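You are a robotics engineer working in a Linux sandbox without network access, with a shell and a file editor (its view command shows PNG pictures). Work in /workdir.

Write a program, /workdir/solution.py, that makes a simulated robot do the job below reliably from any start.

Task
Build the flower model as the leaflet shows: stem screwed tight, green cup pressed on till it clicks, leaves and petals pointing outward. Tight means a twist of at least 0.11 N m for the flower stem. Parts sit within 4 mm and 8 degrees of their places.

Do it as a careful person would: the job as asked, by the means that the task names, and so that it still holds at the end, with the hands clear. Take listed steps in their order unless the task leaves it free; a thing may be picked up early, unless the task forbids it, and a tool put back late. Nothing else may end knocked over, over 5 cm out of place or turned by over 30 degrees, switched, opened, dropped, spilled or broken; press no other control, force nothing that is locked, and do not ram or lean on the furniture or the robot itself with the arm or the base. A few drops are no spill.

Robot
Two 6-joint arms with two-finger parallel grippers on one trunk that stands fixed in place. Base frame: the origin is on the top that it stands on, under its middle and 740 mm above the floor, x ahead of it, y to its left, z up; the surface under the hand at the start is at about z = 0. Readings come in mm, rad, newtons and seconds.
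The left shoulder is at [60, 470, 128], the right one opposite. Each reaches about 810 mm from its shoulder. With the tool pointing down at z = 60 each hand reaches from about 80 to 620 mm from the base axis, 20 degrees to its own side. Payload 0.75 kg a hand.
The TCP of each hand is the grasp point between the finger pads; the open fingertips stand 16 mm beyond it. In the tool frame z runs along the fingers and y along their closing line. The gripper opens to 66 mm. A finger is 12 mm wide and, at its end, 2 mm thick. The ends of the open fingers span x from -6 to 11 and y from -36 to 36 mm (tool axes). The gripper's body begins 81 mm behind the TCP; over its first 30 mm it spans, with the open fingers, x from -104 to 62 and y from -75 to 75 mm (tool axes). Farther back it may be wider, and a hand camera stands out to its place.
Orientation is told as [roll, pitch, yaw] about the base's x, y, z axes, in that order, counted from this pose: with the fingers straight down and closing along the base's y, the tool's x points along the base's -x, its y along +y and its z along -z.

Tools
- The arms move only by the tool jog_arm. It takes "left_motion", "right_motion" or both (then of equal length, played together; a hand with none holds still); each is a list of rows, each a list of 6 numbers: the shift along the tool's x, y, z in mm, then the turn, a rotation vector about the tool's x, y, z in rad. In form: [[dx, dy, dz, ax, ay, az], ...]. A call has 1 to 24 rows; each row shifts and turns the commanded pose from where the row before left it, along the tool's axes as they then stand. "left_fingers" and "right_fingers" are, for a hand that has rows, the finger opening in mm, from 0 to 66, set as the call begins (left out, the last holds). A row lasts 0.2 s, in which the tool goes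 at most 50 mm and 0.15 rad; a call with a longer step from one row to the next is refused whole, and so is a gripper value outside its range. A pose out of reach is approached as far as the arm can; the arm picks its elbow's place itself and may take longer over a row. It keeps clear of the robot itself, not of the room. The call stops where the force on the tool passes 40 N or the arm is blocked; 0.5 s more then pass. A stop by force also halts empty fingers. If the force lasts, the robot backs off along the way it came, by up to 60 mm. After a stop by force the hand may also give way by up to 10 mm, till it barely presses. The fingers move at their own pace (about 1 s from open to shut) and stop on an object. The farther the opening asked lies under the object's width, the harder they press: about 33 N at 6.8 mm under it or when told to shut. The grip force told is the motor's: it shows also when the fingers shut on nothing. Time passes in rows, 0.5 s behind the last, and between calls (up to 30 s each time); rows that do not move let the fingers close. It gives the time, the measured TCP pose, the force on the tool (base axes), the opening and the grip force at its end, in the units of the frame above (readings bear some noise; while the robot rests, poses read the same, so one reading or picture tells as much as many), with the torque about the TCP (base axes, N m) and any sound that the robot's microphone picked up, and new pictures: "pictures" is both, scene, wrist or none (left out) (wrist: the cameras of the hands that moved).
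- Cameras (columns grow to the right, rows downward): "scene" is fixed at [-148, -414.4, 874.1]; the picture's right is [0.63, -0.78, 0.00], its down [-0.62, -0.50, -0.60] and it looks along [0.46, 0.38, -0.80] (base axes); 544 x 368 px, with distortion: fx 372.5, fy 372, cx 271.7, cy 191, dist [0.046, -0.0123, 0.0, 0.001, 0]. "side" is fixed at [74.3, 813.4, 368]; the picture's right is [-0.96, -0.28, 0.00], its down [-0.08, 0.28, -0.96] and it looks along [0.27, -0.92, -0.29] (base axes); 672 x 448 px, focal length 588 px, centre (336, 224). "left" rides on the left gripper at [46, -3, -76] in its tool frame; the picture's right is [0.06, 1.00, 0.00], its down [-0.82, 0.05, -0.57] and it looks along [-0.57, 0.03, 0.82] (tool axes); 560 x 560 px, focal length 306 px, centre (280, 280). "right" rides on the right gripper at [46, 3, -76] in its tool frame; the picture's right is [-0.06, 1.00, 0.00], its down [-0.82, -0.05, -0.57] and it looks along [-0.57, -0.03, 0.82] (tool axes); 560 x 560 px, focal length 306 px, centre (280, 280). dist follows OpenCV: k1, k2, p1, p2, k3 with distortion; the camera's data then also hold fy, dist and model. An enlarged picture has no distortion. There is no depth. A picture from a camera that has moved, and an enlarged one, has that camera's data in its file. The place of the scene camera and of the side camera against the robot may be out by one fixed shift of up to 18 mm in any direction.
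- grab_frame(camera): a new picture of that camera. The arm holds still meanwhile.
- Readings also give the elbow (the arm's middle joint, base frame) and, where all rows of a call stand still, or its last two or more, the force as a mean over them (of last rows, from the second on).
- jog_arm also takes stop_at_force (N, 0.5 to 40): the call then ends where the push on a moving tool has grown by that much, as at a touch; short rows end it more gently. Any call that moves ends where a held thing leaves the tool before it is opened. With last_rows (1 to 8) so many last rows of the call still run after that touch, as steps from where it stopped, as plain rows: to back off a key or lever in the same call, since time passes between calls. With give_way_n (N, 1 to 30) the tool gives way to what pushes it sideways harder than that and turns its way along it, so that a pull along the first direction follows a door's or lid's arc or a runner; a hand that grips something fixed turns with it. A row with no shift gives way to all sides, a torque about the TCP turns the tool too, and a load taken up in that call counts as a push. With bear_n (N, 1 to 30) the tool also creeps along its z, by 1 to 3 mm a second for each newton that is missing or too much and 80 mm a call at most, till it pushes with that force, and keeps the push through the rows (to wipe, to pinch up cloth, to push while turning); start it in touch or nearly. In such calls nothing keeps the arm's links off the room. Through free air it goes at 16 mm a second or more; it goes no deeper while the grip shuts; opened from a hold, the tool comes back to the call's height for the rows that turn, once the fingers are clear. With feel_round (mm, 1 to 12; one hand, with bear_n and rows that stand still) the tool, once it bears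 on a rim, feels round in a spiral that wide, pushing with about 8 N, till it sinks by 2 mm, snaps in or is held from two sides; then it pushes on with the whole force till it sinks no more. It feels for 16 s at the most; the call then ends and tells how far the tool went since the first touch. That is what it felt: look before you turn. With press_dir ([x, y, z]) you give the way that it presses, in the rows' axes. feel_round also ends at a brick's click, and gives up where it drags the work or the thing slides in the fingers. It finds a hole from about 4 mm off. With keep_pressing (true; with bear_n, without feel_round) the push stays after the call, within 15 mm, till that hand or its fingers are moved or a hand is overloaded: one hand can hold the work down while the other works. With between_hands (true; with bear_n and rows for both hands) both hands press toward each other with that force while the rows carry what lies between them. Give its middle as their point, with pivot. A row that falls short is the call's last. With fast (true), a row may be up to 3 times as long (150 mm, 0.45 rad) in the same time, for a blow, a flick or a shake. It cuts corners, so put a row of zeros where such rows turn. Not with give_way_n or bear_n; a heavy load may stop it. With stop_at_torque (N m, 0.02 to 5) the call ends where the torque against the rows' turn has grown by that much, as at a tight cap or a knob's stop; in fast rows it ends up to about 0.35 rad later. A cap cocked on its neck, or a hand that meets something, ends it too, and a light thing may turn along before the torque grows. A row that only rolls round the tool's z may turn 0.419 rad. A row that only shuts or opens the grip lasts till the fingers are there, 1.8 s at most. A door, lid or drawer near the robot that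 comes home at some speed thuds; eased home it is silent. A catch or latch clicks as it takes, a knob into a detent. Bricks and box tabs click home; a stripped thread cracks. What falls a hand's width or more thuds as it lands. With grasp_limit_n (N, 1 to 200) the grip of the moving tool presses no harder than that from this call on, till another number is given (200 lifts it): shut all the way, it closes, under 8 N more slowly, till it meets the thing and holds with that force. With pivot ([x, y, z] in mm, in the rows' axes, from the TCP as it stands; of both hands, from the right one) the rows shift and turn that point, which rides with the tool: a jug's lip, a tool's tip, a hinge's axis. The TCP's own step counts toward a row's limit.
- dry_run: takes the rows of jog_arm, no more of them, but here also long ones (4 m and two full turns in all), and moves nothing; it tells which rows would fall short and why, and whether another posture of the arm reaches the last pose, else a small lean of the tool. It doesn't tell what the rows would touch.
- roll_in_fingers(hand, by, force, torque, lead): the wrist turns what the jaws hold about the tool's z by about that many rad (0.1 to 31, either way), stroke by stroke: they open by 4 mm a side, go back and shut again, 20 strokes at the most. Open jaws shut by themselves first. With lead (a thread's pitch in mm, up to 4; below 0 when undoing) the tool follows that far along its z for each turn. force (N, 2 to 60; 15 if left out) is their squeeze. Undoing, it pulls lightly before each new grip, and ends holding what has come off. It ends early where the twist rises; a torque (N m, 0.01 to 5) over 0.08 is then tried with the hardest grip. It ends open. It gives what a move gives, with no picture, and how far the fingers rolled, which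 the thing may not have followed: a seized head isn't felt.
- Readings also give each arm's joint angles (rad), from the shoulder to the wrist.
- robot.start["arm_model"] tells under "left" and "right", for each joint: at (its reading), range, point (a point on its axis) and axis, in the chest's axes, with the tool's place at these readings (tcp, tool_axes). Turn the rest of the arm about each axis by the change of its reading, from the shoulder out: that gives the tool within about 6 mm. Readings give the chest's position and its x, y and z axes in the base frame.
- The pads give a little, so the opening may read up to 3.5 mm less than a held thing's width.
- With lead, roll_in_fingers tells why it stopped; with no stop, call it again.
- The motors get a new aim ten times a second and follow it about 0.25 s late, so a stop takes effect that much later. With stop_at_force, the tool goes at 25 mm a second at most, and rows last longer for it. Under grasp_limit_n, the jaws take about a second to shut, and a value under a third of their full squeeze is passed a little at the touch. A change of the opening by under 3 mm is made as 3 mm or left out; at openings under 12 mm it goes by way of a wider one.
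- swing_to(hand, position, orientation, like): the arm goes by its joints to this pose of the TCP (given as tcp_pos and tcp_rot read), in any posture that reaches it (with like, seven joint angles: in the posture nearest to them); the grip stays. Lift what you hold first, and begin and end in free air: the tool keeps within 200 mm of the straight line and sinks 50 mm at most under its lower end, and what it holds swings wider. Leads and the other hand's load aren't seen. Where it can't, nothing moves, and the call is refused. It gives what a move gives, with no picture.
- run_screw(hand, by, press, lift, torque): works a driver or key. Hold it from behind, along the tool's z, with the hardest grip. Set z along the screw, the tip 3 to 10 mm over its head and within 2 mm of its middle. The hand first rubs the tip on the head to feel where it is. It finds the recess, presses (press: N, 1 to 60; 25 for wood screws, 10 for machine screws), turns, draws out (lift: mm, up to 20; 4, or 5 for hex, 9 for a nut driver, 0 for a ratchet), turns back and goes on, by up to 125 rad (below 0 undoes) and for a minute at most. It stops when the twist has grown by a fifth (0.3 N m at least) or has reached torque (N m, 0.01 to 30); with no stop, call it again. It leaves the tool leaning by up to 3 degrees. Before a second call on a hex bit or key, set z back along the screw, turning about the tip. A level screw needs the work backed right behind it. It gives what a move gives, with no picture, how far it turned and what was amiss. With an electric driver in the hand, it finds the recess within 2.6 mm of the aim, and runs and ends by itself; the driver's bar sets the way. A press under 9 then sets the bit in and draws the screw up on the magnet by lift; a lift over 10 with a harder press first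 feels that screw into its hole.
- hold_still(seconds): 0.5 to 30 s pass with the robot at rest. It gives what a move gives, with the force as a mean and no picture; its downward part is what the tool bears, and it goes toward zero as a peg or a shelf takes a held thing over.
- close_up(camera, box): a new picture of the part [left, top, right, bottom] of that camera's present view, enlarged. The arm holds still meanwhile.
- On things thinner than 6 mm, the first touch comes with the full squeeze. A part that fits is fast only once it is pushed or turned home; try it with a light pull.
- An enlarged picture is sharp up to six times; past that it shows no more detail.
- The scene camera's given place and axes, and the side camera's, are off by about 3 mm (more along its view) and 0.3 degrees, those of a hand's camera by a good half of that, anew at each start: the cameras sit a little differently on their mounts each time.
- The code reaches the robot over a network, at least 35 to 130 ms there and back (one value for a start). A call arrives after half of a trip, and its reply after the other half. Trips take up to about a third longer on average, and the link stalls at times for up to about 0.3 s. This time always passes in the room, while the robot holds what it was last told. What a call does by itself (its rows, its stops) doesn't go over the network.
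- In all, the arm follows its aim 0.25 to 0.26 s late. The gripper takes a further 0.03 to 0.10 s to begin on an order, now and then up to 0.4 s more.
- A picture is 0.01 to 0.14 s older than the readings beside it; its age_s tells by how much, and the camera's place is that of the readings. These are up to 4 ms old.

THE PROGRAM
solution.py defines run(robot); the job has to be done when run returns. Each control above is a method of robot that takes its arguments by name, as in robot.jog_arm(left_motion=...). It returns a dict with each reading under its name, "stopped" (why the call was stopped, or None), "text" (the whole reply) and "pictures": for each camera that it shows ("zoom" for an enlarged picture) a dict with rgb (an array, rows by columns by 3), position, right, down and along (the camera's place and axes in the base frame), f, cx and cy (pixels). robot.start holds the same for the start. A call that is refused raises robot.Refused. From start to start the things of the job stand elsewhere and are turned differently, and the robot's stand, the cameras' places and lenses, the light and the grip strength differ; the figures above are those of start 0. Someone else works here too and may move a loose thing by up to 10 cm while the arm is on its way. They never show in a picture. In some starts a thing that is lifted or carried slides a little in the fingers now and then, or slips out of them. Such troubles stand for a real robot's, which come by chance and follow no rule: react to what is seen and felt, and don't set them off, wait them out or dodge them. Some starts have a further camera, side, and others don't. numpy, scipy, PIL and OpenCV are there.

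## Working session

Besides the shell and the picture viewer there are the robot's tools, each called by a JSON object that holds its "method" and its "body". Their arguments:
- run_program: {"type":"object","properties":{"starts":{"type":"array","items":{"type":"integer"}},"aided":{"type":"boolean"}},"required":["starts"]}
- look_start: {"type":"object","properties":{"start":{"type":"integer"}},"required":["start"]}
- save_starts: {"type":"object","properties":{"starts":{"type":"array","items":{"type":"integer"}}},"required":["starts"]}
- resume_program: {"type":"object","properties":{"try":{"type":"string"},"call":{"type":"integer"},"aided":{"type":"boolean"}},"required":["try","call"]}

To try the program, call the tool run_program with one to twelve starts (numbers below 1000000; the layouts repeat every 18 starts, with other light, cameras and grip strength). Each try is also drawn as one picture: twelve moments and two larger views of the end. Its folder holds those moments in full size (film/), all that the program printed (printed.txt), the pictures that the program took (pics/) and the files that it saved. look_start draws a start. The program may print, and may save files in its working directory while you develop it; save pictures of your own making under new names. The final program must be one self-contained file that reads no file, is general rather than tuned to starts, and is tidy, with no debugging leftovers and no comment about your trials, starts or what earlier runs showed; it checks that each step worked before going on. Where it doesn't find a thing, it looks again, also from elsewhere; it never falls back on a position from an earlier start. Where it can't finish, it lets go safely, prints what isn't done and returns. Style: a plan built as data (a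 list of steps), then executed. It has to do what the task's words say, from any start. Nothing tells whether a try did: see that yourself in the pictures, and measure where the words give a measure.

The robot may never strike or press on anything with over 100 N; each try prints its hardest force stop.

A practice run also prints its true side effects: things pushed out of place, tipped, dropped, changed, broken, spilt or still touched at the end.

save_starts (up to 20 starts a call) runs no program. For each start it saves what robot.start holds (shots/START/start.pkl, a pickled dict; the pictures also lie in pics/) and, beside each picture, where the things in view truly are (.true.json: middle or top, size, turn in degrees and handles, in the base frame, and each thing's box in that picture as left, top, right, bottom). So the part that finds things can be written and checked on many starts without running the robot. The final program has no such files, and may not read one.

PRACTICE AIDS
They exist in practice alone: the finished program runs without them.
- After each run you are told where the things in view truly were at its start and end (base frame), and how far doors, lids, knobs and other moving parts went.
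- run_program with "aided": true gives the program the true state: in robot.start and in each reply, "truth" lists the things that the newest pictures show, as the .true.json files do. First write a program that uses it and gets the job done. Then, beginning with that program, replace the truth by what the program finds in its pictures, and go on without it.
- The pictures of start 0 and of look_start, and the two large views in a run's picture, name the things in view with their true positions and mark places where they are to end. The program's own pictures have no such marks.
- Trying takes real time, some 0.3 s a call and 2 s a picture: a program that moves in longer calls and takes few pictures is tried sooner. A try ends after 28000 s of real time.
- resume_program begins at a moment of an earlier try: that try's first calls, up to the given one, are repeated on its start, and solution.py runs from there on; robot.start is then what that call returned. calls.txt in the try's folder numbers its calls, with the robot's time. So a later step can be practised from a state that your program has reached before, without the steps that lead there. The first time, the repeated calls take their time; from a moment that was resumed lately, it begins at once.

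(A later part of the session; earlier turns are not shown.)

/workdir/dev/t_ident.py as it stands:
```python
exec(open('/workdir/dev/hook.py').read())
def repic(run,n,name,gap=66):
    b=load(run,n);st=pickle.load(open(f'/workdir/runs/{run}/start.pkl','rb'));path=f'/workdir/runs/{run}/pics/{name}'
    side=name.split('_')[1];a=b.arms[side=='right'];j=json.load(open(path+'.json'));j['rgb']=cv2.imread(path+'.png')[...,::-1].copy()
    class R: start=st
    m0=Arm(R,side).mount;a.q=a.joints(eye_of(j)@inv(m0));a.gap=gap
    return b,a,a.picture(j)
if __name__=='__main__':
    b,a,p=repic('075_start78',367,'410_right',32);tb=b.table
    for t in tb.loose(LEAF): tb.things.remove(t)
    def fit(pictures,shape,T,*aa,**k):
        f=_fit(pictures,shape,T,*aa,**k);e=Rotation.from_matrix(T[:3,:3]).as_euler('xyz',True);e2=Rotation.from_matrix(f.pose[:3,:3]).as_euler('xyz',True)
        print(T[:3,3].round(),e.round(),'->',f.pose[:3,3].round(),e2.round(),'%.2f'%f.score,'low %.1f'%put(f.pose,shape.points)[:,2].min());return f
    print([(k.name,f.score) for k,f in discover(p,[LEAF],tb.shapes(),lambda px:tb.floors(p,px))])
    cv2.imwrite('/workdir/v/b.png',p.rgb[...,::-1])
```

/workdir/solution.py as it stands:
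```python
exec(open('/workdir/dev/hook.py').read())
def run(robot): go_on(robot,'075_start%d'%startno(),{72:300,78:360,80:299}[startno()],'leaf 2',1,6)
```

View /workdir/v/b.png

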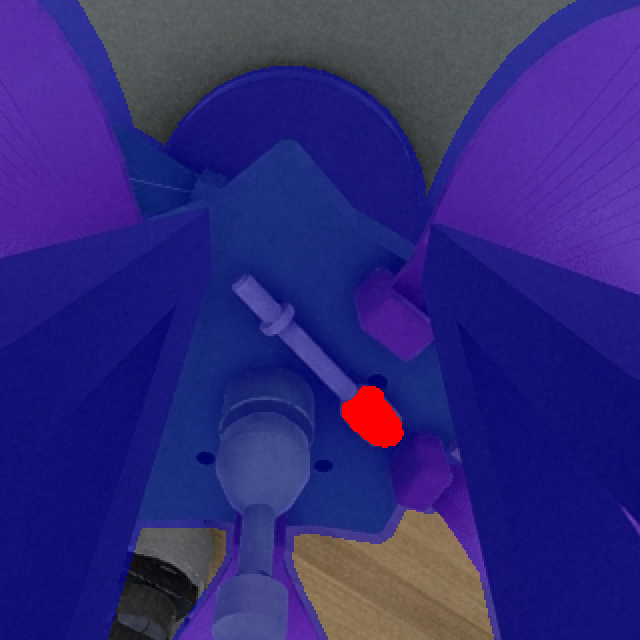

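```bash
cd /workdir && sed -n '/^class Shape/,/def cloud/p' src/b_shape.py; sed -n '/def triangles/,/def mask/p' src/d_vision.py; grep -n "PAINTS" src/*.py | head -5; sed -n '/^def moved/,/^def /p' src/b_shape.py
```

```text
class Shape:
    def __init__(self, *pieces):
        starts = np.cumsum([0] + [len(p[0]) for p in pieces])
        self.points = np.vstack([p[0] for p in pieces])
        self.faces = np.vstack([p[1] + s for p, s in zip(pieces, starts)])
        self.paint = np.concatenate([p[2] for p in pieces])
        corner = self.points[self.faces]
        self.normals = np.cross(corner[:, 1] - corner[:, 0], corner[:, 2] - corner[:, 0])
        self.levels = np.einsum("ij,ij->i", self.normals, corner[:, 0])
        self.edges = np.stack([self.faces, np.roll(self.faces, -1, 1)], 2).reshape(-1, 2)
        self.owner = np.repeat(np.arange(len(self.faces)), 3)
        owners = {tuple(e): f for e, f in zip(self.edges.tolist(), self.owner)}
        self.other = np.array([owners.get((b, a), -1) for a, b in self.edges.tolist()])
        self.middle = (self.points.min(0) + self.points.max(0)) / 2
        self.radius = np.linalg.norm(self.points - self.middle, axis=1).max()

    def cloud(self, spacing):
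    def triangles(self, shape, T):
        """Pixels, depths and paints of the faces that the camera sees from the front."""
        T = inv(self.eye) @ T
        points = put(T, shape.points)
        keep = shape.facing(T) & (points[shape.faces, 2].min(1) > 4)
        faces = shape.faces[keep]
        return self.project(points)[faces], points[faces, 2], shape.paint[keep]

    def cover(self, placed):
        """The pixels that these (shape, pose) pairs cover."""
        return filled([corners for item in placed for corners in self.triangles(*item)[0]], self.rgb.shape[:2])


def filled(triangles, size):
    canvas = np.zeros(size, np.uint8)
    for corners in np.clip((np.array(triangles) - 0.5) * 16, -1e6, 1e6).astype(np.int32):
        cv2.fillConvexPoly(canvas, corners, 1, shift=4)
    return canvas > 0


def grown(mask, by):
    side = 2 * max(int(round(by)), 1) + 1
    return cv2.dilate(mask.astype(np.uint8), cv2.getStructuringElement(cv2.MORPH_ELLIPSE, (side, side))) > 0


def surface_at(uv, triangles):
    """Depth and paint of the nearest face at each pixel."""
    corners, depths, paints = triangles
    low, high = corners.min(1), corners.max(1)
    near = np.nonzero(np.all((high > uv.min(0)) & (low < uv.max(0)), axis=1))[0]
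    low, high = low[near], high[near]
    i, j = np.nonzero((uv[:, :1] >= low[:, 0]) & (uv[:, :1] <= high[:, 0])
                      & (uv[:, 1:] >= low[:, 1]) & (uv[:, 1:] <= high[:, 1]))
    j = near[j]
    d = corners[j] - uv[i, None]
    share = np.roll(d[..., 0], -1, 1) * np.roll(d[..., 1], -2, 1) - np.roll(d[..., 1], -1, 1) * np.roll(d[..., 0], -2, 1)
    hit = np.all(share <= 0, axis=1) & (share.sum(1) < -1e-9)
    i, j, share = i[hit], j[hit], share[hit]
    z = share.sum(1) / (share / depths[j]).sum(1)
    order = np.argsort(-z)
    depth, paint = np.full(len(uv), np.inf), np.zeros(len(uv), int)
    depth[i[order]], paint[i[order]] = z[order], paints[j[order]]
    return depth, paint


def joined(triangle_sets):
    return [np.concatenate(column) for column in zip(*triangle_sets)]


Outline = namedtuple("Outline", "ends share points uv normals inner outer")


def outline(picture, shape, T, screen, count):
    """About count points on the shape's visible outline, with the paints on both sides."""
    local = inv(picture.eye) @ T
    points = put(local, shape.points)
    edges = shape.outline_edges(local)
    edges = edges[points[edges, 2].min(1) > 10]
    ends = picture.project(points)[edges]
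    keep = np.all((ends.max(1) > 0) & (ends.min(1) < picture.size), axis=1)
    edges, ends = edges[keep], ends[keep]
    length = np.linalg.norm(ends[:, 1] - ends[:, 0], axis=1) + 1e-9
    if length.sum() < 20:
        return None
    total = np.cumsum(length)
    spacing = max(total[-1] / (2 * count), 2.0)
    at = np.arange(spacing / 2, total[-1], spacing)
    k = np.searchsorted(total, at)
    edges, share = edges[k], (1 - (total[k] - at) / length[k])[:, None]
    along = (ends[k, 1] - ends[k, 0]) / length[k, None]
    normals = np.c_[-along[:, 1], along[:, 0]]
    spots = points[edges[:, 0]] * (1 - share) + points[edges[:, 1]] * share
    uv = picture.project(spots)
    own = picture.triangles(shape, T)
    depth, paint = surface_at(np.vstack([uv - normals, uv + normals]), own)
    inner, outer = np.split(paint, 2)
    keep = (picture.inside(uv, 4) & (depth[len(uv):] > spots[:, 2] * (1 - 3 / picture.f) - 1.5)
            & (inner != outer) & (inner != PAINT["air"]) & (inner != PAINT["blank"]))
    if screen:
        margin = 0.012 * picture.f
        probes = np.vstack([uv, uv + margin * normals, uv - margin * normals])
        keep &= surface_at(probes, screen)[0].reshape(3, -1).min(0) > spots[:, 2] - 1.0
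    if keep.sum() < 6:
        return None
    spots = shape.points[edges[:, 0]] * (1 - share) + shape.points[edges[:, 1]] * share
    return Outline(*(column[keep] for column in (edges, share, spots, uv, normals, inner, outer)))


def find_edges(picture, line, reach):
    """For each outline point: how far along its normal the matching edge lies, and how well it matches."""
    stride = 1 if reach <= 12 else 2 if reach <= 26 else 4
    half = int(reach / stride) + 4
    offsets = np.arange(-half, half + 1) * float(stride)
    uv = line.uv[:, None] + offsets[:, None] * line.normals[:, None]
    side = line.normals[:, None, ::-1] * [1.2 * stride, -1.2 * stride]
    rgb = sum(picture.sample(uv + k * side, 0.7 * stride) for k in (-1, 0, 1)) / 3
    inner, outer = (rgb[:, :-6] + rgb[:, 1:-5]) / 2, (rgb[:, 5:-1] + rgb[:, 6:]) / 2
    slope = np.linalg.norm(rgb[:, 4:-2] - rgb[:, 2:-4], axis=2)
    light_in, light_out = inner.mean(2) + 10, outer.mean(2) + 10
    contrast = 2 * np.linalg.norm(inner - outer, axis=2) / (light_in + light_out)
    p_in, p_out = line.inner[:, None], line.outer[:, None]
    c_in, c_out = hue_chroma(inner), hue_chroma(outer)
    brighter = np.log(light_in / light_out)
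    order = np.nan_to_num(np.sign(PAINT_TABLE[p_in, 4] - PAINT_TABLE[p_out, 4]))
    grey = PAINT_TABLE[p_in, 1] > 180
    alike = np.abs(PAINT_TABLE[p_in, 0] - PAINT_TABLE[p_out, 0]) < 45
    unknown = np.isnan(PAINT_TABLE[p_out, 4])
    beyond = np.where(unknown, 1 - 0.7 * likeness(*c_out, p_in), likeness(*c_out, p_out))
    order = np.where(unknown, np.where(grey, np.sign(PAINT_TABLE[p_in, 4] - 4), 0),
                     np.where(grey | alike | (p_out == PAINT["hole"]), order, 0))
    match = (likeness(*c_in, p_in) * beyond * contrast / (contrast + 0.25) * ramp(contrast, 0.05, 0.12)
             * np.where(order == 0, 1, ramp(order * brighter, -0.02, 0.1)))
    before, here, after = slope[:, :-2], slope[:, 1:-1], slope[:, 2:]
    offsets, match = offsets[4:-4], match[:, 1:-1] * (here >= before) * (here > after)
    match *= picture.inside(uv[:, 4:-4], 2)
    best = np.argmax(match * (1 - 0.6 * (offsets / (reach + stride)) ** 2) ** 2, axis=1)
    row = np.arange(len(best))
    before, here, after = before[row, best], here[row, best], after[row, best]
    fine = 0.5 * (before - after) / np.minimum(before - 2 * here + after, -1e-6)
    return offsets[best] + stride * np.clip(fine, -1, 1), match[row, best]


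def edge_rows(picture, T, points, normals):
    """Pixels of shape points, and how they move along the normals with a small step of the pose."""
    local = inv(picture.eye) @ T
    spots = put(local, points)
    depth = spots[:, 2:]
    pull = picture.f / depth * np.c_[normals, -np.sum(normals * spots[:, :2], 1) / depth[:, 0]] @ local[:3, :3]
    return picture.project(spots), np.c_[pull, np.cross(points, pull)]


# score: the share of the visible outline that lies on a matching edge; seen: its number of points
Fit = namedtuple("Fit", "pose score seen information")


def belief(T, shifts, turns, frame=None, about=(0, 0, 0)):
    """Information matrix for steps of T: spreads along and about a frame's axes at a point of the shape."""
    R = (T if frame is None else frame)[:3, :3].T @ T[:3, :3]
    lever = np.cross(np.eye(3), np.asarray(about, float)).T
    A = np.block([[R, R @ lever], [np.zeros((3, 3)), R]])
    A /= np.r_[np.broadcast_to(shifts, 3), np.broadcast_to(turns, 3)][:, None]
    return A.T @ A


def fit(pictures, shape, T, reach=6.0, prior=None, others=(), count=160, finest=0.0, expected=None):
    """Refine pose T, which may be out by reach mm. prior says how firmly the expected pose is believed."""
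    expected = T if expected is None else expected
    prior = belief(T, 40, 0.6, about=shape.middle) if prior is None else prior
    screens = [joined([p.triangles(*o) for o in around]) if around else None
               for p in pictures for around in [p.screens + list(others)]]
    result, last_rounds = Fit(T, 0.0, 0, prior), 2
    while last_rounds:
        found, least = [], True
        for picture, screen in zip(pictures, screens):
            line = outline(picture, shape, T, screen, count)
            if line is None:
                continue
            scale = picture.f / np.median(put(inv(picture.eye) @ T, line.points)[:, 2])
            floor = max(3.0, 0.7 * scale, finest * scale)
            least &= reach * scale <= floor
            span = min(max(reach * scale, floor), 70)
            offset, match = find_edges(picture, line, span)
            found.append((picture, line, line.uv + offset[:, None] * line.normals, match, span, floor))
        if not found:
            return Fit(T, 0.0, 0, prior)
        for tight in (0.6, 0.4, 0.3):
            H, g, good, seen = prior.copy(), prior @ gap_between(T, expected), 0.0, 0
            for picture, line, target, match, span, floor in found:
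                uv, J = edge_rows(picture, T, line.points, line.normals)
                miss = np.sum((target - uv) * line.normals, axis=1)
                weight = ramp(match, 0.05, 0.45) / (1 + (miss / (tight * span)) ** 2) ** 2
                weight *= min(1.0, 40 / len(miss)) / (0.2 * span) ** 2
                H, g = H + J.T @ (J * weight[:, None]), g + J.T @ (weight * miss)
                good += np.sum(ramp(match, 0.05, 0.2) * ramp(np.abs(miss), 0.8 * floor, 0.4 * floor))
                seen += len(miss)
            T = T @ step_of(np.linalg.solve(H, g))
        result = Fit(T, good / seen, seen, H)
        reach *= 0.62
        last_rounds -= least
    return result
src/b_shape.py:8:PAINTS = {
src/b_shape.py:28:PAINT = {name: k for k, name in enumerate(PAINTS)}
src/d_vision.py:13:PAINT_TABLE = np.array([p or (0, 999, -1, 9, np.nan) for p in PAINTS.values()], float)
def moved(T, piece):
    return put(T, piece[0]), piece[1], piece[2]


class Shape:
    def __init__(self, *pieces):
        starts = np.cumsum([0] + [len(p[0]) for p in pieces])
        self.points = np.vstack([p[0] for p in pieces])
        self.faces = np.vstack([p[1] + s for p, s in zip(pieces, starts)])
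        self.paint = np.concatenate([p[2] for p in pieces])
        corner = self.points[self.faces]
        self.normals = np.cross(corner[:, 1] - corner[:, 0], corner[:, 2] - corner[:, 0])
        self.levels = np.einsum("ij,ij->i", self.normals, corner[:, 0])
        self.edges = np.stack([self.faces, np.roll(self.faces, -1, 1)], 2).reshape(-1, 2)
        self.owner = np.repeat(np.arange(len(self.faces)), 3)
        owners = {tuple(e): f for e, f in zip(self.edges.tolist(), self.owner)}
        self.other = np.array([owners.get((b, a), -1) for a, b in self.edges.tolist()])
        self.middle = (self.points.min(0) + self.points.max(0)) / 2
        self.radius = np.linalg.norm(self.points - self.middle, axis=1).max()

    def cloud(self, spacing):
        """Points all over the surface, about this far apart."""
        spots = []
        for a, b, c in self.points[self.faces]:
            n = int(max(norm(b - a), norm(c - a), norm(c - b)) / spacing) + 1
            i, j = np.triu_indices(n + 1)
            spots.append(a + np.outer(i / n, b - a) + np.outer(1 - j / n, c - a))
        spots = np.vstack(spots)
        return spots[np.unique(np.round(spots / spacing), axis=0, return_index=True)[1]]

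    def facing(self, T):
        """Which faces look toward a camera in whose frame the shape stands at T."""
        return self.normals @ inv(T)[:3, 3] > self.levels

    def outline_edges(self, T):
        front = self.facing(T)
        shown = front[self.owner] & (self.paint[self.owner] != PAINT["blank"])
        rim = (self.other < 0) | ~front[self.other]
        return self.edges[shown & (rim | (self.paint[self.owner] < self.paint[self.other]))]
```

```bash
cd /workdir; ls; wc -l src/*; cat build.py; ls runs | tail -5
```

```text
build.py
dev
mont.py
pics
runs
shots
solution.py
src
start0
v
    98 src/a_geom.py
   113 src/b_shape.py
   149 src/c_parts.py
   242 src/d_vision.py
   268 src/e_arm.py
    88 src/f_find.py
   272 src/g_room.py
   109 src/h_choose.py
   238 src/i_survey.py
   225 src/j_handle.py
   308 src/k_build.py
    45 src/l_plan.py
  2155 total
"""build.py [dev]: concatenates src into solution.py without the development lines"""
import glob,re,sys,ast
if len(sys.argv)>1:
    open('solution.py','w').write("exec(open('/workdir/dev/hook.py').read())\ndef run(robot): "+sys.argv[1]+"\n");sys.exit()
out=[]
for f in sorted(glob.glob('src/[a-z]_*.py')):
    for l in open(f):
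        if re.match(r'\s*(tr|dump)\(',l) or l.rstrip().endswith('# dev'): continue
        out.append(l)
s=''.join(out);ast.parse(s)
open('solution.py','w').write(s);print(len(out),'lines')
075_start80
075_start81
076_start72
077_start78
078_start80
```

```bash
cd /workdir; cat src/f_find.py; cat dev/t_ident2.py
```

```text
# ----------------------------------------------------------------------------
# Finding things: blobs of a paint are matched with silhouettes, and the best matches are fitted.
# ----------------------------------------------------------------------------
def resting_poses(kind, floor):
    """Poses over the origin, each with a flag that tells whether the thing stands upright in it."""
    for roll, pitch, height in kind.rests:
        upright = roll == 0 and pitch < 10
        period = kind.period if upright else 360
        for yaw in np.arange(0, period or 1, 15 if period != 72 else 9):
            T = turn(Z, yaw * DEG) @ turn(Y, pitch * DEG) @ turn(X, roll * DEG)
            yield shift(0, 0, floor + height - put(T, kind.shape.points)[:, 2].min()) @ T, upright


def matches(picture, evidence, centre, area, kind, floor):
    """Poses in which the kind's patch would explain the blob at centre, with a score for each."""
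    depth = put(inv(picture.eye), picture.on_level(centre, floor + 25))[2]
    zoom = min(30 / kind.patch.radius, 1.5) * depth / picture.f
    side, border = 80, 25
    corner = centre - (side / 2 + border) / zoom
    crop = cv2.warpAffine(evidence, np.c_[np.eye(2) * zoom, (0.5 - corner) * zoom - 0.5], (side + 2 * border,) * 2,
                          borderValue=0.5)
    found = []
    for T, upright in resting_poses(kind, floor):
        middle = put(T, kind.patch.middle)
        start = picture.on_level(centre, middle[2])
        inside = filled((picture.triangles(kind.patch, shift(start - middle) @ T)[0] - centre) * zoom + side / 2,
                        (side, side))
        if not 0.3 < area * zoom ** 2 / (inside.sum() + 1) < 15:
            continue
        ring = grown(inside, 4) & ~grown(inside, 1)
        template = (inside / max(inside.sum(), 1) - 0.6 * ring / max(ring.sum(), 1)).astype(np.float32)
        _, score, _, place = cv2.minMaxLoc(cv2.matchTemplate(crop, template, cv2.TM_CCORR))
        spot = picture.on_level(centre + (np.array(place) - border) / zoom, middle[2])
        found.append((score + 0.03 * upright, kind, shift(spot - middle) @ T, upright))
    return found


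def identify(picture, candidates, others, sure):
    """The best fit among these matches, as a kind and a fit."""
    best, tried = None, []
    candidates = sorted(candidates, key=lambda match: -match[0])
    for score, kind, T, upright in candidates:
        if score < max(0.42, candidates[0][0] - 0.22) or len(tried) == 14 or best and best[1].score > 0.85:
            break
        if any(kind is other and norm(gap_between(T, U)[3:]) < 20 * DEG for other, U in tried):
            continue
        tried.append((kind, T))
        tilt = math.hypot(0.03 if upright else 0.25, 0 if sure else 0.05)
        prior = belief(T, (12, 12, 5 if sure else 15), (tilt, tilt, 0.3), np.eye(4), kind.patch.middle)
        found = fit([picture], kind.bare if upright and kind is not PISTIL else kind.shape, T, 7, prior, others, 100)
        if found.seen >= 25 and (best is None or found.score > best[1].score):
            best = kind, found
    return best if best and best[1].score > 0.5 else None


def discover(picture, kinds, known, floors, sure=True):
    """Things of these kinds in the picture, apart from the known (shape, pose) pairs.
    floors gives the heights at which a thing at a pixel may lie. sure: the camera's place is well known."""
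    known, found = list(known), []
    for paint in dict.fromkeys(kind.paint for kind in kinds):
        painted, given_up = picture.mask(paint), np.zeros(picture.rgb.shape[:2], bool)
        painted = ~grown(~grown(painted, picture.f / 300), picture.f / 300)
        fresh = True
        while fresh:
            fresh = False
            hidden = grown(picture.cover(picture.screens + known), picture.f / 100)
            evidence = np.where(hidden, 0.5, painted).astype(np.float32)
            count, labels, stats, centres = cv2.connectedComponentsWithStats((painted & ~hidden & ~given_up).astype(np.uint8))
            for k in 1 + np.argsort(-stats[1:, cv2.CC_STAT_AREA]):
                area, centre = stats[k, cv2.CC_STAT_AREA], centres[k] + 0.5
                place = picture.on_level(centre, 30)
                far = put(inv(picture.eye), place)[2]
                if not (-120 < place[0] < 680 and abs(place[1]) < 680 and norm(place - picture.eye[:3, 3]) < 640
                        and area * (far / picture.f) ** 2 > 60):
                    continue
                attempts = (identify(picture, [match for kind in kinds if kind.paint == paint
                                               for match in matches(picture, evidence, centre, area, kind, floor)],
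                                     known, sure) for floor in floors(centre))
                best = max(filter(None, attempts), key=lambda attempt: attempt[1].score, default=None)
                if best:
                    found.append(best)
                    known.append((best[0].shape, best[1].pose))
                    fresh = len(found) < 20
                    break
                given_up |= labels == k
    return found
exec(open('/workdir/dev/t_ident.py').read().split("if __name__")[0])
b,a,p=repic('075_start81',682,'738_left',34);tb=b.table;tb.things.remove(tb.held(a))
def fit(pictures,shape,T,*aa,**k):
    f=_fit(pictures,shape,T,*aa,**k);e=Rotation.from_matrix(T[:3,:3]).as_euler('xyz',True)
    print(T[:3,3].round(),(T[:3,2]).round(1),'->',f.pose[:3,3].round(),f.pose[:3,2].round(1),'%.2f'%f.score,f.seen);return f
print([(k.name,f.score) for k,f in discover(p,[STAMEN],tb.shapes(),lambda px:(print(px,tb.floors(p,px)),tb.floors(p,px))[1])])
hid=grown(p.cover(p.screens+tb.shapes()),p.f/100);im=p.rgb[...,::-1].clip(0,255).astype(np.uint8).copy();im[hid]=im[hid]//2+np.uint8([100,0,0]);im[p.mask('yellow')>0]=(0,0,255)
cv2.imwrite('/workdir/v/b.png',im[100:420,120:440].repeat(2,0).repeat(2,1))
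```

```bash
cd /workdir; cat src/b_shape.py src/c_parts.py
```

```text
# ----------------------------------------------------------------------------
# Shapes: triangle meshes whose faces carry a paint.
# ----------------------------------------------------------------------------
# hue and its half width (degrees), least and most chroma, shade (0 black .. 9 bright)
Paint = namedtuple("Paint", "hue width least most shade")
PAINTS = {
    "air": None,
    "pink": Paint(-8, 30, 0.16, 9, 7),
    "magenta": Paint(-2, 30, 0.25, 9, 4),
    "green": Paint(150, 27, 0.16, 9, 5),
    "green side": Paint(150, 27, 0.16, 9, 3),
    "lime": Paint(115, 22, 0.2, 9, 7),
    "lime side": Paint(115, 24, 0.2, 9, 4),
    "yellow": Paint(70, 16, 0.72, 9, 7),
    "cream": Paint(85, 45, 0.04, 0.42, 6),
    "label": Paint(82, 25, 0.2, 0.8, 8),
    "wood": Paint(58, 25, 0.18, 0.9, 6),
    "felt": Paint(0, 999, -1, 0.3, 3),
    "paper": Paint(0, 999, -1, 0.25, 8),
    "steel": Paint(0, 999, -1, 0.3, 8),
    "slate": Paint(0, 999, -1, 0.3, 2),
    "finger": Paint(0, 999, -1, 0.3, 1),
    "hole": Paint(0, 999, -1, 9, 0),
    "blank": None,
}
PAINT = {name: k for k, name in enumerate(PAINTS)}


def loft(rings, paint, caps=None):
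    """Skin over rings that run anticlockwise about the way from the first to the last."""
    rings = np.asarray(rings, float)
    m, n = rings.shape[:2]
    bands = [paint] * (m - 1) if isinstance(paint, str) else list(paint)
    first, last = caps or (bands[0], bands[-1])
    a = np.arange(n)
    b = (a + 1) % n
    faces, paints = [], []
    for k, band in enumerate(bands):
        lo, hi = k * n, (k + 1) * n
        faces += [np.c_[lo + a, lo + b, hi + b], np.c_[lo + a, hi + b, hi + a]]
        paints += [band] * (2 * n)
    top = (m - 1) * n
    faces += [np.c_[b, a, np.full(n, m * n)], np.c_[top + a, top + b, np.full(n, m * n + 1)]]
    paints += [first] * n + [last] * n
    points = np.vstack([rings.reshape(-1, 3), rings[0].mean(0), rings[-1].mean(0)])
    return points, np.vstack(faces), np.array([PAINT[name] for name in paints])


def circle(r, z, n=20, at=(0, 0)):
    a = np.arange(n) * 2 * math.pi / n
    return np.c_[at[0] + r * np.cos(a), at[1] + r * np.sin(a), np.full(n, z)]


def oblong(hx, hy, z, r=0.0):
    """A rectangle of these half sizes, its corners rounded by r."""
    points = []
    for k, (sx, sy) in enumerate(((1, 1), (-1, 1), (-1, -1), (1, -1))):
        for a in (np.array([0, 30, 60, 90]) + 90 * k) * DEG if r else [0]:
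            points.append([sx * (hx - r) + r * math.cos(a), sy * (hy - r) + r * math.sin(a), z])
    return np.array(points)


def lathe(profile, paint, caps=None, n=20):
    return loft([circle(r, z, n) for r, z in profile], paint, caps)


def decal(ring, paint):
    """A flat patch that faces up."""
    k = np.arange(1, len(ring) - 1)
    return np.asarray(ring, float), np.c_[0 * k, k, k + 1], np.full(len(k), PAINT[paint])


def moved(T, piece):
    return put(T, piece[0]), piece[1], piece[2]


class Shape:
    def __init__(self, *pieces):
        starts = np.cumsum([0] + [len(p[0]) for p in pieces])
        self.points = np.vstack([p[0] for p in pieces])
        self.faces = np.vstack([p[1] + s for p, s in zip(pieces, starts)])
        self.paint = np.concatenate([p[2] for p in pieces])
        corner = self.points[self.faces]
        self.normals = np.cross(corner[:, 1] - corner[:, 0], corner[:, 2] - corner[:, 0])
        self.levels = np.einsum("ij,ij->i", self.normals, corner[:, 0])
        self.edges = np.stack([self.faces, np.roll(self.faces, -1, 1)], 2).reshape(-1, 2)
        self.owner = np.repeat(np.arange(len(self.faces)), 3)
        owners = {tuple(e): f for e, f in zip(self.edges.tolist(), self.owner)}
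        self.other = np.array([owners.get((b, a), -1) for a, b in self.edges.tolist()])
        self.middle = (self.points.min(0) + self.points.max(0)) / 2
        self.radius = np.linalg.norm(self.points - self.middle, axis=1).max()

    def cloud(self, spacing):
        """Points all over the surface, about this far apart."""
        spots = []
        for a, b, c in self.points[self.faces]:
            n = int(max(norm(b - a), norm(c - a), norm(c - b)) / spacing) + 1
            i, j = np.triu_indices(n + 1)
            spots.append(a + np.outer(i / n, b - a) + np.outer(1 - j / n, c - a))
        spots = np.vstack(spots)
        return spots[np.unique(np.round(spots / spacing), axis=0, return_index=True)[1]]

    def facing(self, T):
        """Which faces look toward a camera in whose frame the shape stands at T."""
        return self.normals @ inv(T)[:3, 3] > self.levels

    def outline_edges(self, T):
        front = self.facing(T)
        shown = front[self.owner] & (self.paint[self.owner] != PAINT["blank"])
        rim = (self.other < 0) | ~front[self.other]
        return self.edges[shown & (rim | (self.paint[self.owner] < self.paint[self.other]))]


# ----------------------------------------------------------------------------
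# The kit. A part's origin is where it sits on its seat; z is up, x is along a blade.
# ----------------------------------------------------------------------------
def slot_mark(T):
    return moved(T, decal(oblong(3.3, 7.3, 0.02), "hole"))


def base_shapes():
    body = lathe([(65, -BASE_THICK), (65.7, -3), (65.1, -0.8), (63.5, 0)], "slate", n=48)
    stud = lathe([(3.9, 0), (3.9, 11), (3.1, 12)], "steel")
    label = moved(shift(47, 0, 0), decal(oblong(6.05, 26.05, 0.1), "label"))
    return Shape(body, stud, label, *map(slot_mark, LEAF_SEATS)), Shape(label)


def tray_shape():
    holders = [(x, y, 17, 12) for x, y in ((-85, 356), (0, 356), (85, 356), (-45, 236), (45, 236), (50, -265.5),
                                           (115, -265.5))] + [(-28, -291, 14, 14), (-93, -250, 11, 100.5)]
    return Shape(decal(oblong(*TRAY_HALF, 0), "felt"),
                 loft([oblong(*(TRAY_HALF + 5), z) for z in (-TRAY_TOP, -0.1)], "blank"),
                 *(moved(shift(x, y, 0), loft([oblong(hx, hy, z) for z in (0, 15)], "wood"))
                   for x, y, hx, hy in holders))


def cup_shape():
    fifth = ((63.0, 0), (62.55, 18), (75.8, 34.3), (76.5, 36), (75.8, 37.7), (62.55, 54))
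    rim = np.array([rot(Z * (72 * k + a) * DEG) @ X * r for k in range(5) for r, a in fifth])
    return Shape(loft([rim - 15 * Z, rim], "green side", ("green side", "green")),
                 lathe([(16, -CUP_FOOT), (16, -23), (60, -15.1)], "blank"),
                 lathe([(14, 0), (14, BOSS)], "blank", ("blank", "lime"), 24),
                 decal(circle(5.3, BOSS + 0.02), "hole"), *map(slot_mark, PETAL_SEATS),
                 *(moved(T, decal(circle(3.3, 0.02, 16), "hole")) for T in STAMEN_SEATS))


def bladed_shapes(stations, block_paint, blade_paint):
    """A block with a tab and a blade. Stations are x, z and half width."""
    block = loft([oblong(4 + r, 7 + r, z, r) for r, z in ((0.5, 0.1), (1.5, 0.7), (2, 2), (2, 17), (1.5, 18.3),
                                                          (0.5, 18.9))], block_paint)
    across = np.linspace(-1, 1, 7)
    tops = [np.c_[np.full(7, x), w * across, z + 0.007 * (w * across) ** 2] for x, z, w in stations]
    blade = loft([np.vstack([top - 2.7 * Z, top[::-1]]) for top in tops], blade_paint)
    tab = loft([oblong(2.7, 6.8, z) for z in (-14, 0.5)], block_paint)
    bare = Shape(block, blade)
    return Shape(block, blade, tab), bare, bare


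def turned_shapes(profile, paints, *firsts):
    """A round part: whole, and from each of these points of its profile on."""
    return [Shape(lathe(profile[k:], paints[k:])) for k in (0, *firsts)]


def finger_shape(gap):
    pieces = []
    for side in (1, -1):
        rings = []
        for z, back, front, inner, outer in ((-62, -29.7, 23.2, 7.9, 39.5), (16, -1.4, 8.45, -0.05, 2.15)):
            low, high = sorted((side * (gap / 2 + inner), side * (gap / 2 + outer)))
            rings.append([[front, high, z], [back, high, z], [back, low, z], [front, low, z]])
        pieces.append(loft(rings, "finger", ("blank", "finger")))
        pieces.append(moved(shift(14, side * (gap / 2 + 42), 0),
                            loft([oblong(14, 30, z) for z in (-66, -47)], "blank")))
    return Shape(*pieces)


def grip(z, yaw=0.0, lean=0.0, x=0.0):
    """The tool's pose in a part's frame, with the middle of the fingertips at (x, 0, z). Angles are degrees."""
    return tool_pose([x, 0, z], yaw * DEG, lean * DEG) @ shift(-TIPS)


def blade_grips(behind, over):
    """On the block's sides, the camera behind the block or over the blade. The hand leans toward the blade by these."""
    return [Grip(grip(5 + 0.15 * max(out - 10, 0), yaw, out if yaw else -out, -0.1 * max(out - 5, 0)), 14.0,
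                 0.6 * bool(yaw) + (out / 30) ** 2) for yaw, outward in ((0, behind), (180, over)) for out in outward]


def awkward_grips():
    """From behind on the block of a blade that lies on its back; on the neck of one whose block is out of reach."""
    return ([Grip(grip(13, yaw, -lean if yaw else lean), 14.0, 6 + (lean - 140) / 10 + bool(yaw))
             for yaw in (0, 180) for lean in range(140, 165, 4)]
            + [Grip(grip(z, yaw, out if yaw else -out, x), width, 4 + x / 5 + (out / 40) ** 2)
               for x, z, width in ((4, 11, 17), (13, 12, 25), (21, 16, 34)) for yaw in (0, 180)
               for out in range(-60, 31, 10)])


def round_grips(z, width, leans, cost=0.0, yaws=(0,)):
    return [Grip(grip(z + (z < 5) * 5.5 * math.sin(lean * DEG), yaw, lean), width, cost + (lean / 35) ** 2 + 0.3 * (lean < 0))
            for lean in leans for yaw in yaws]


class Kind:
    """bare: the shape without what a seat hides. patch: the piece that has the telling paint.
    depth: how far it sinks into or onto its seat. period: the turn about z after which it is the same, or 0.
    rests: roll and pitch (degrees) in which it may be found, and how high its lowest point is then.
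    grips: those by which it can be seated. other_grips only serve to lay it down anew."""

    def __init__(self, name, count, shapes, paint, depth, period, rests, grips=(), other_grips=()):
        self.name, self.count, self.paint, self.depth, self.period = name, count, paint, depth, period
        self.shape, self.bare, self.patch = shapes
        self.rests, self.grips, self.all_grips = rests, grips, [*grips, *other_grips]
        self.spins = [turn(Z, a * DEG) for a in range(0, 360, period or 15)]
        self.cloud = self.shape.cloud(5.0 if self.shape.radius < 100 else 12.0)


Grip = namedtuple("Grip", "tool width cost")
TIPS = np.array([3.5, 0, 16])
TRAY_HALF = np.array([149.5, 375])
TRAY_TOP, BASE_THICK, STEM_SHOULDER, CUP_FOOT, BOSS = 8.0, 24.0, 105.0, 36.5, 14.5
STEM_FOOT, BLOCK_WIDTH, SOFT = 0.3, 18.0, 0.75
LEVEL_LEANS = (70, 85, 100, -70, -85, -100)
CUP_TOP = STEM_FOOT + STEM_SHOULDER + CUP_FOOT
LEAF_SEATS = [turn(Z, a * DEG) @ shift(40, 0, 0) for a in (70, -70)]
PETAL_SEATS = [turn(Z, 72 * k * DEG) @ shift(51, 0, 0) for k in range(5)]
STAMEN_SEATS = [turn(Z, (72 * k + 36) * DEG) @ shift(34, 0, 0) for k in range(5)]

TRAY = Kind("tray", 1, [tray_shape()] * 3, "felt", 0, 360, ())
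BOARD = Kind("leaflet", 1, [Shape(moved(turn(Y, -60 * DEG) @ shift(153, 0, 0), decal(oblong(153, 212, 0), "paper")))] * 3,
             "paper", 0, 360, ())
BASE = Kind("base", 1, [base_shapes()[k] for k in (0, 0, 1)], "label", 0, 360, [(0, 0, 0)])
CUP = Kind("cup", 1, [cup_shape()] * 3, "green", 12, 72, [(0, 0, 0), (0, 22, 0)],
           round_grips(1.5, 28, (0, 10, 20, 30), yaws=range(0, 72, 12)))
STEM = Kind("stem", 1, turned_shapes([(13, 0), (13, 21), (9.5, 41.5), (9, STEM_SHOULDER), (5, STEM_SHOULDER + 0.01),
                                      (5, 116), (4, 117)], ["green"] * 6, 0, 0), "green", 12, 0,
            [(0, 0, 0), (0, 92, 0)], round_grips(65, 18.5, (0, 15, 30, 45, 55)), round_grips(50, 18.5, LEVEL_LEANS))
LEAF = Kind("leaf", 2, bladed_shapes(
    [(5.5, 13.3, 8.1), (12.5, 18.1, 10.2), (19.6, 22.6, 13.9), (27.6, 27.4, 18.2), (36.4, 32.3, 21.3),
     (45.1, 36.9, 22.0), (54.0, 41.1, 20.9), (62.9, 44.8, 18.5), (71.6, 48.2, 14.9), (80.5, 51.1, 10.0),
     (87.6, 53.1, 5.0), (93.7, 54.7, 0.5)], "green", "green"), "green", 14, 360,
    [(0, 3, 1), (0, 35, 0), (45, 30, 0), (-45, 30, 0), (180, -24, 0), (84, -15, 0), (-84, -15, 0)],
    blade_grips((20, 25), (4, 9, 14, 20, 25)), blade_grips(range(-75, 26, 15), range(-75, 26, 15)) + awkward_grips())
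PETAL = Kind("petal", 5, bladed_shapes(
    [(5.5, 12.9, 7.9), (13.5, 16.5, 10.5), (21.7, 20.0, 15.0), (29.7, 23.1, 20.2), (37.7, 25.9, 24.9),
     (45.8, 28.6, 28.7), (53.8, 31.0, 30.8), (62.0, 33.1, 30.8), (68.3, 34.5, 28.9), (74.0, 35.7, 25.6),
     (78.8, 36.6, 20.9), (82.8, 37.3, 14.6), (85.3, 37.6, 7.7), (86.1, 37.7, 2.1)], "magenta", "pink"), "pink", 14, 360,
    [(0, 3, 1), (0, 26, 0), (40, 22, 0), (-40, 22, 0), (180, -18, 0), (84, -20, 0), (-84, -20, 0)],
    blade_grips(range(-40, 21, 10), range(-40, 21, 10)),
    blade_grips(range(-70, 21, 15), range(-70, 21, 15)) + awkward_grips())
PISTIL = Kind("pistil", 1, turned_shapes(
    [(4, -14), (5, -13), (5, 0), (8, 0.01), (12.2, 5.3), (13, 15), (9, 24), (4, 30), (4, 48.7), (8, 52.7), (8, 61.8),
     (5.4, 64)], ["lime"] * 11, 3, 0), "lime", 14, 0, [(0, 0, 0), (0, 96, 0)],
    round_grips(7, 26, (0, 15, 30, 40, 50, 58, -15, -30, -40, -50)),
    round_grips(12, 26, LEVEL_LEANS) + round_grips(57, 16, LEVEL_LEANS, 5))
STAMEN = Kind("stamen", 5, turned_shapes(
    [(2, -14), (3, -13), (3, 0), (5.2, 0.01), (5.2, 2.9), (2.8, 2.91), (2.8, 36), (6.4, 38.5), (6.8, 45), (6.45, 52.2),
     (3, 56)], ["cream"] * 6 + ["yellow"] * 4, 3, 6), "yellow", 14, 0, [(0, 0, 1), (0, 89, 0)],
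    round_grips(40, 13.6, (0, 10, 20, 30, 40, 50, -15, -30, -45)) + round_grips(45, 13.6, (5, 15, 45, 52, 58, -40, -52), 1),
    round_grips(45, 13.6, LEVEL_LEANS) + round_grips(14, 5.6, LEVEL_LEANS, 5))
STALK = Shape(*(moved(T, (shape.points, shape.faces, shape.paint))
                for T, shape in ((np.eye(4), BASE.shape), (shift(0, 0, STEM_FOOT), STEM.shape))))
```

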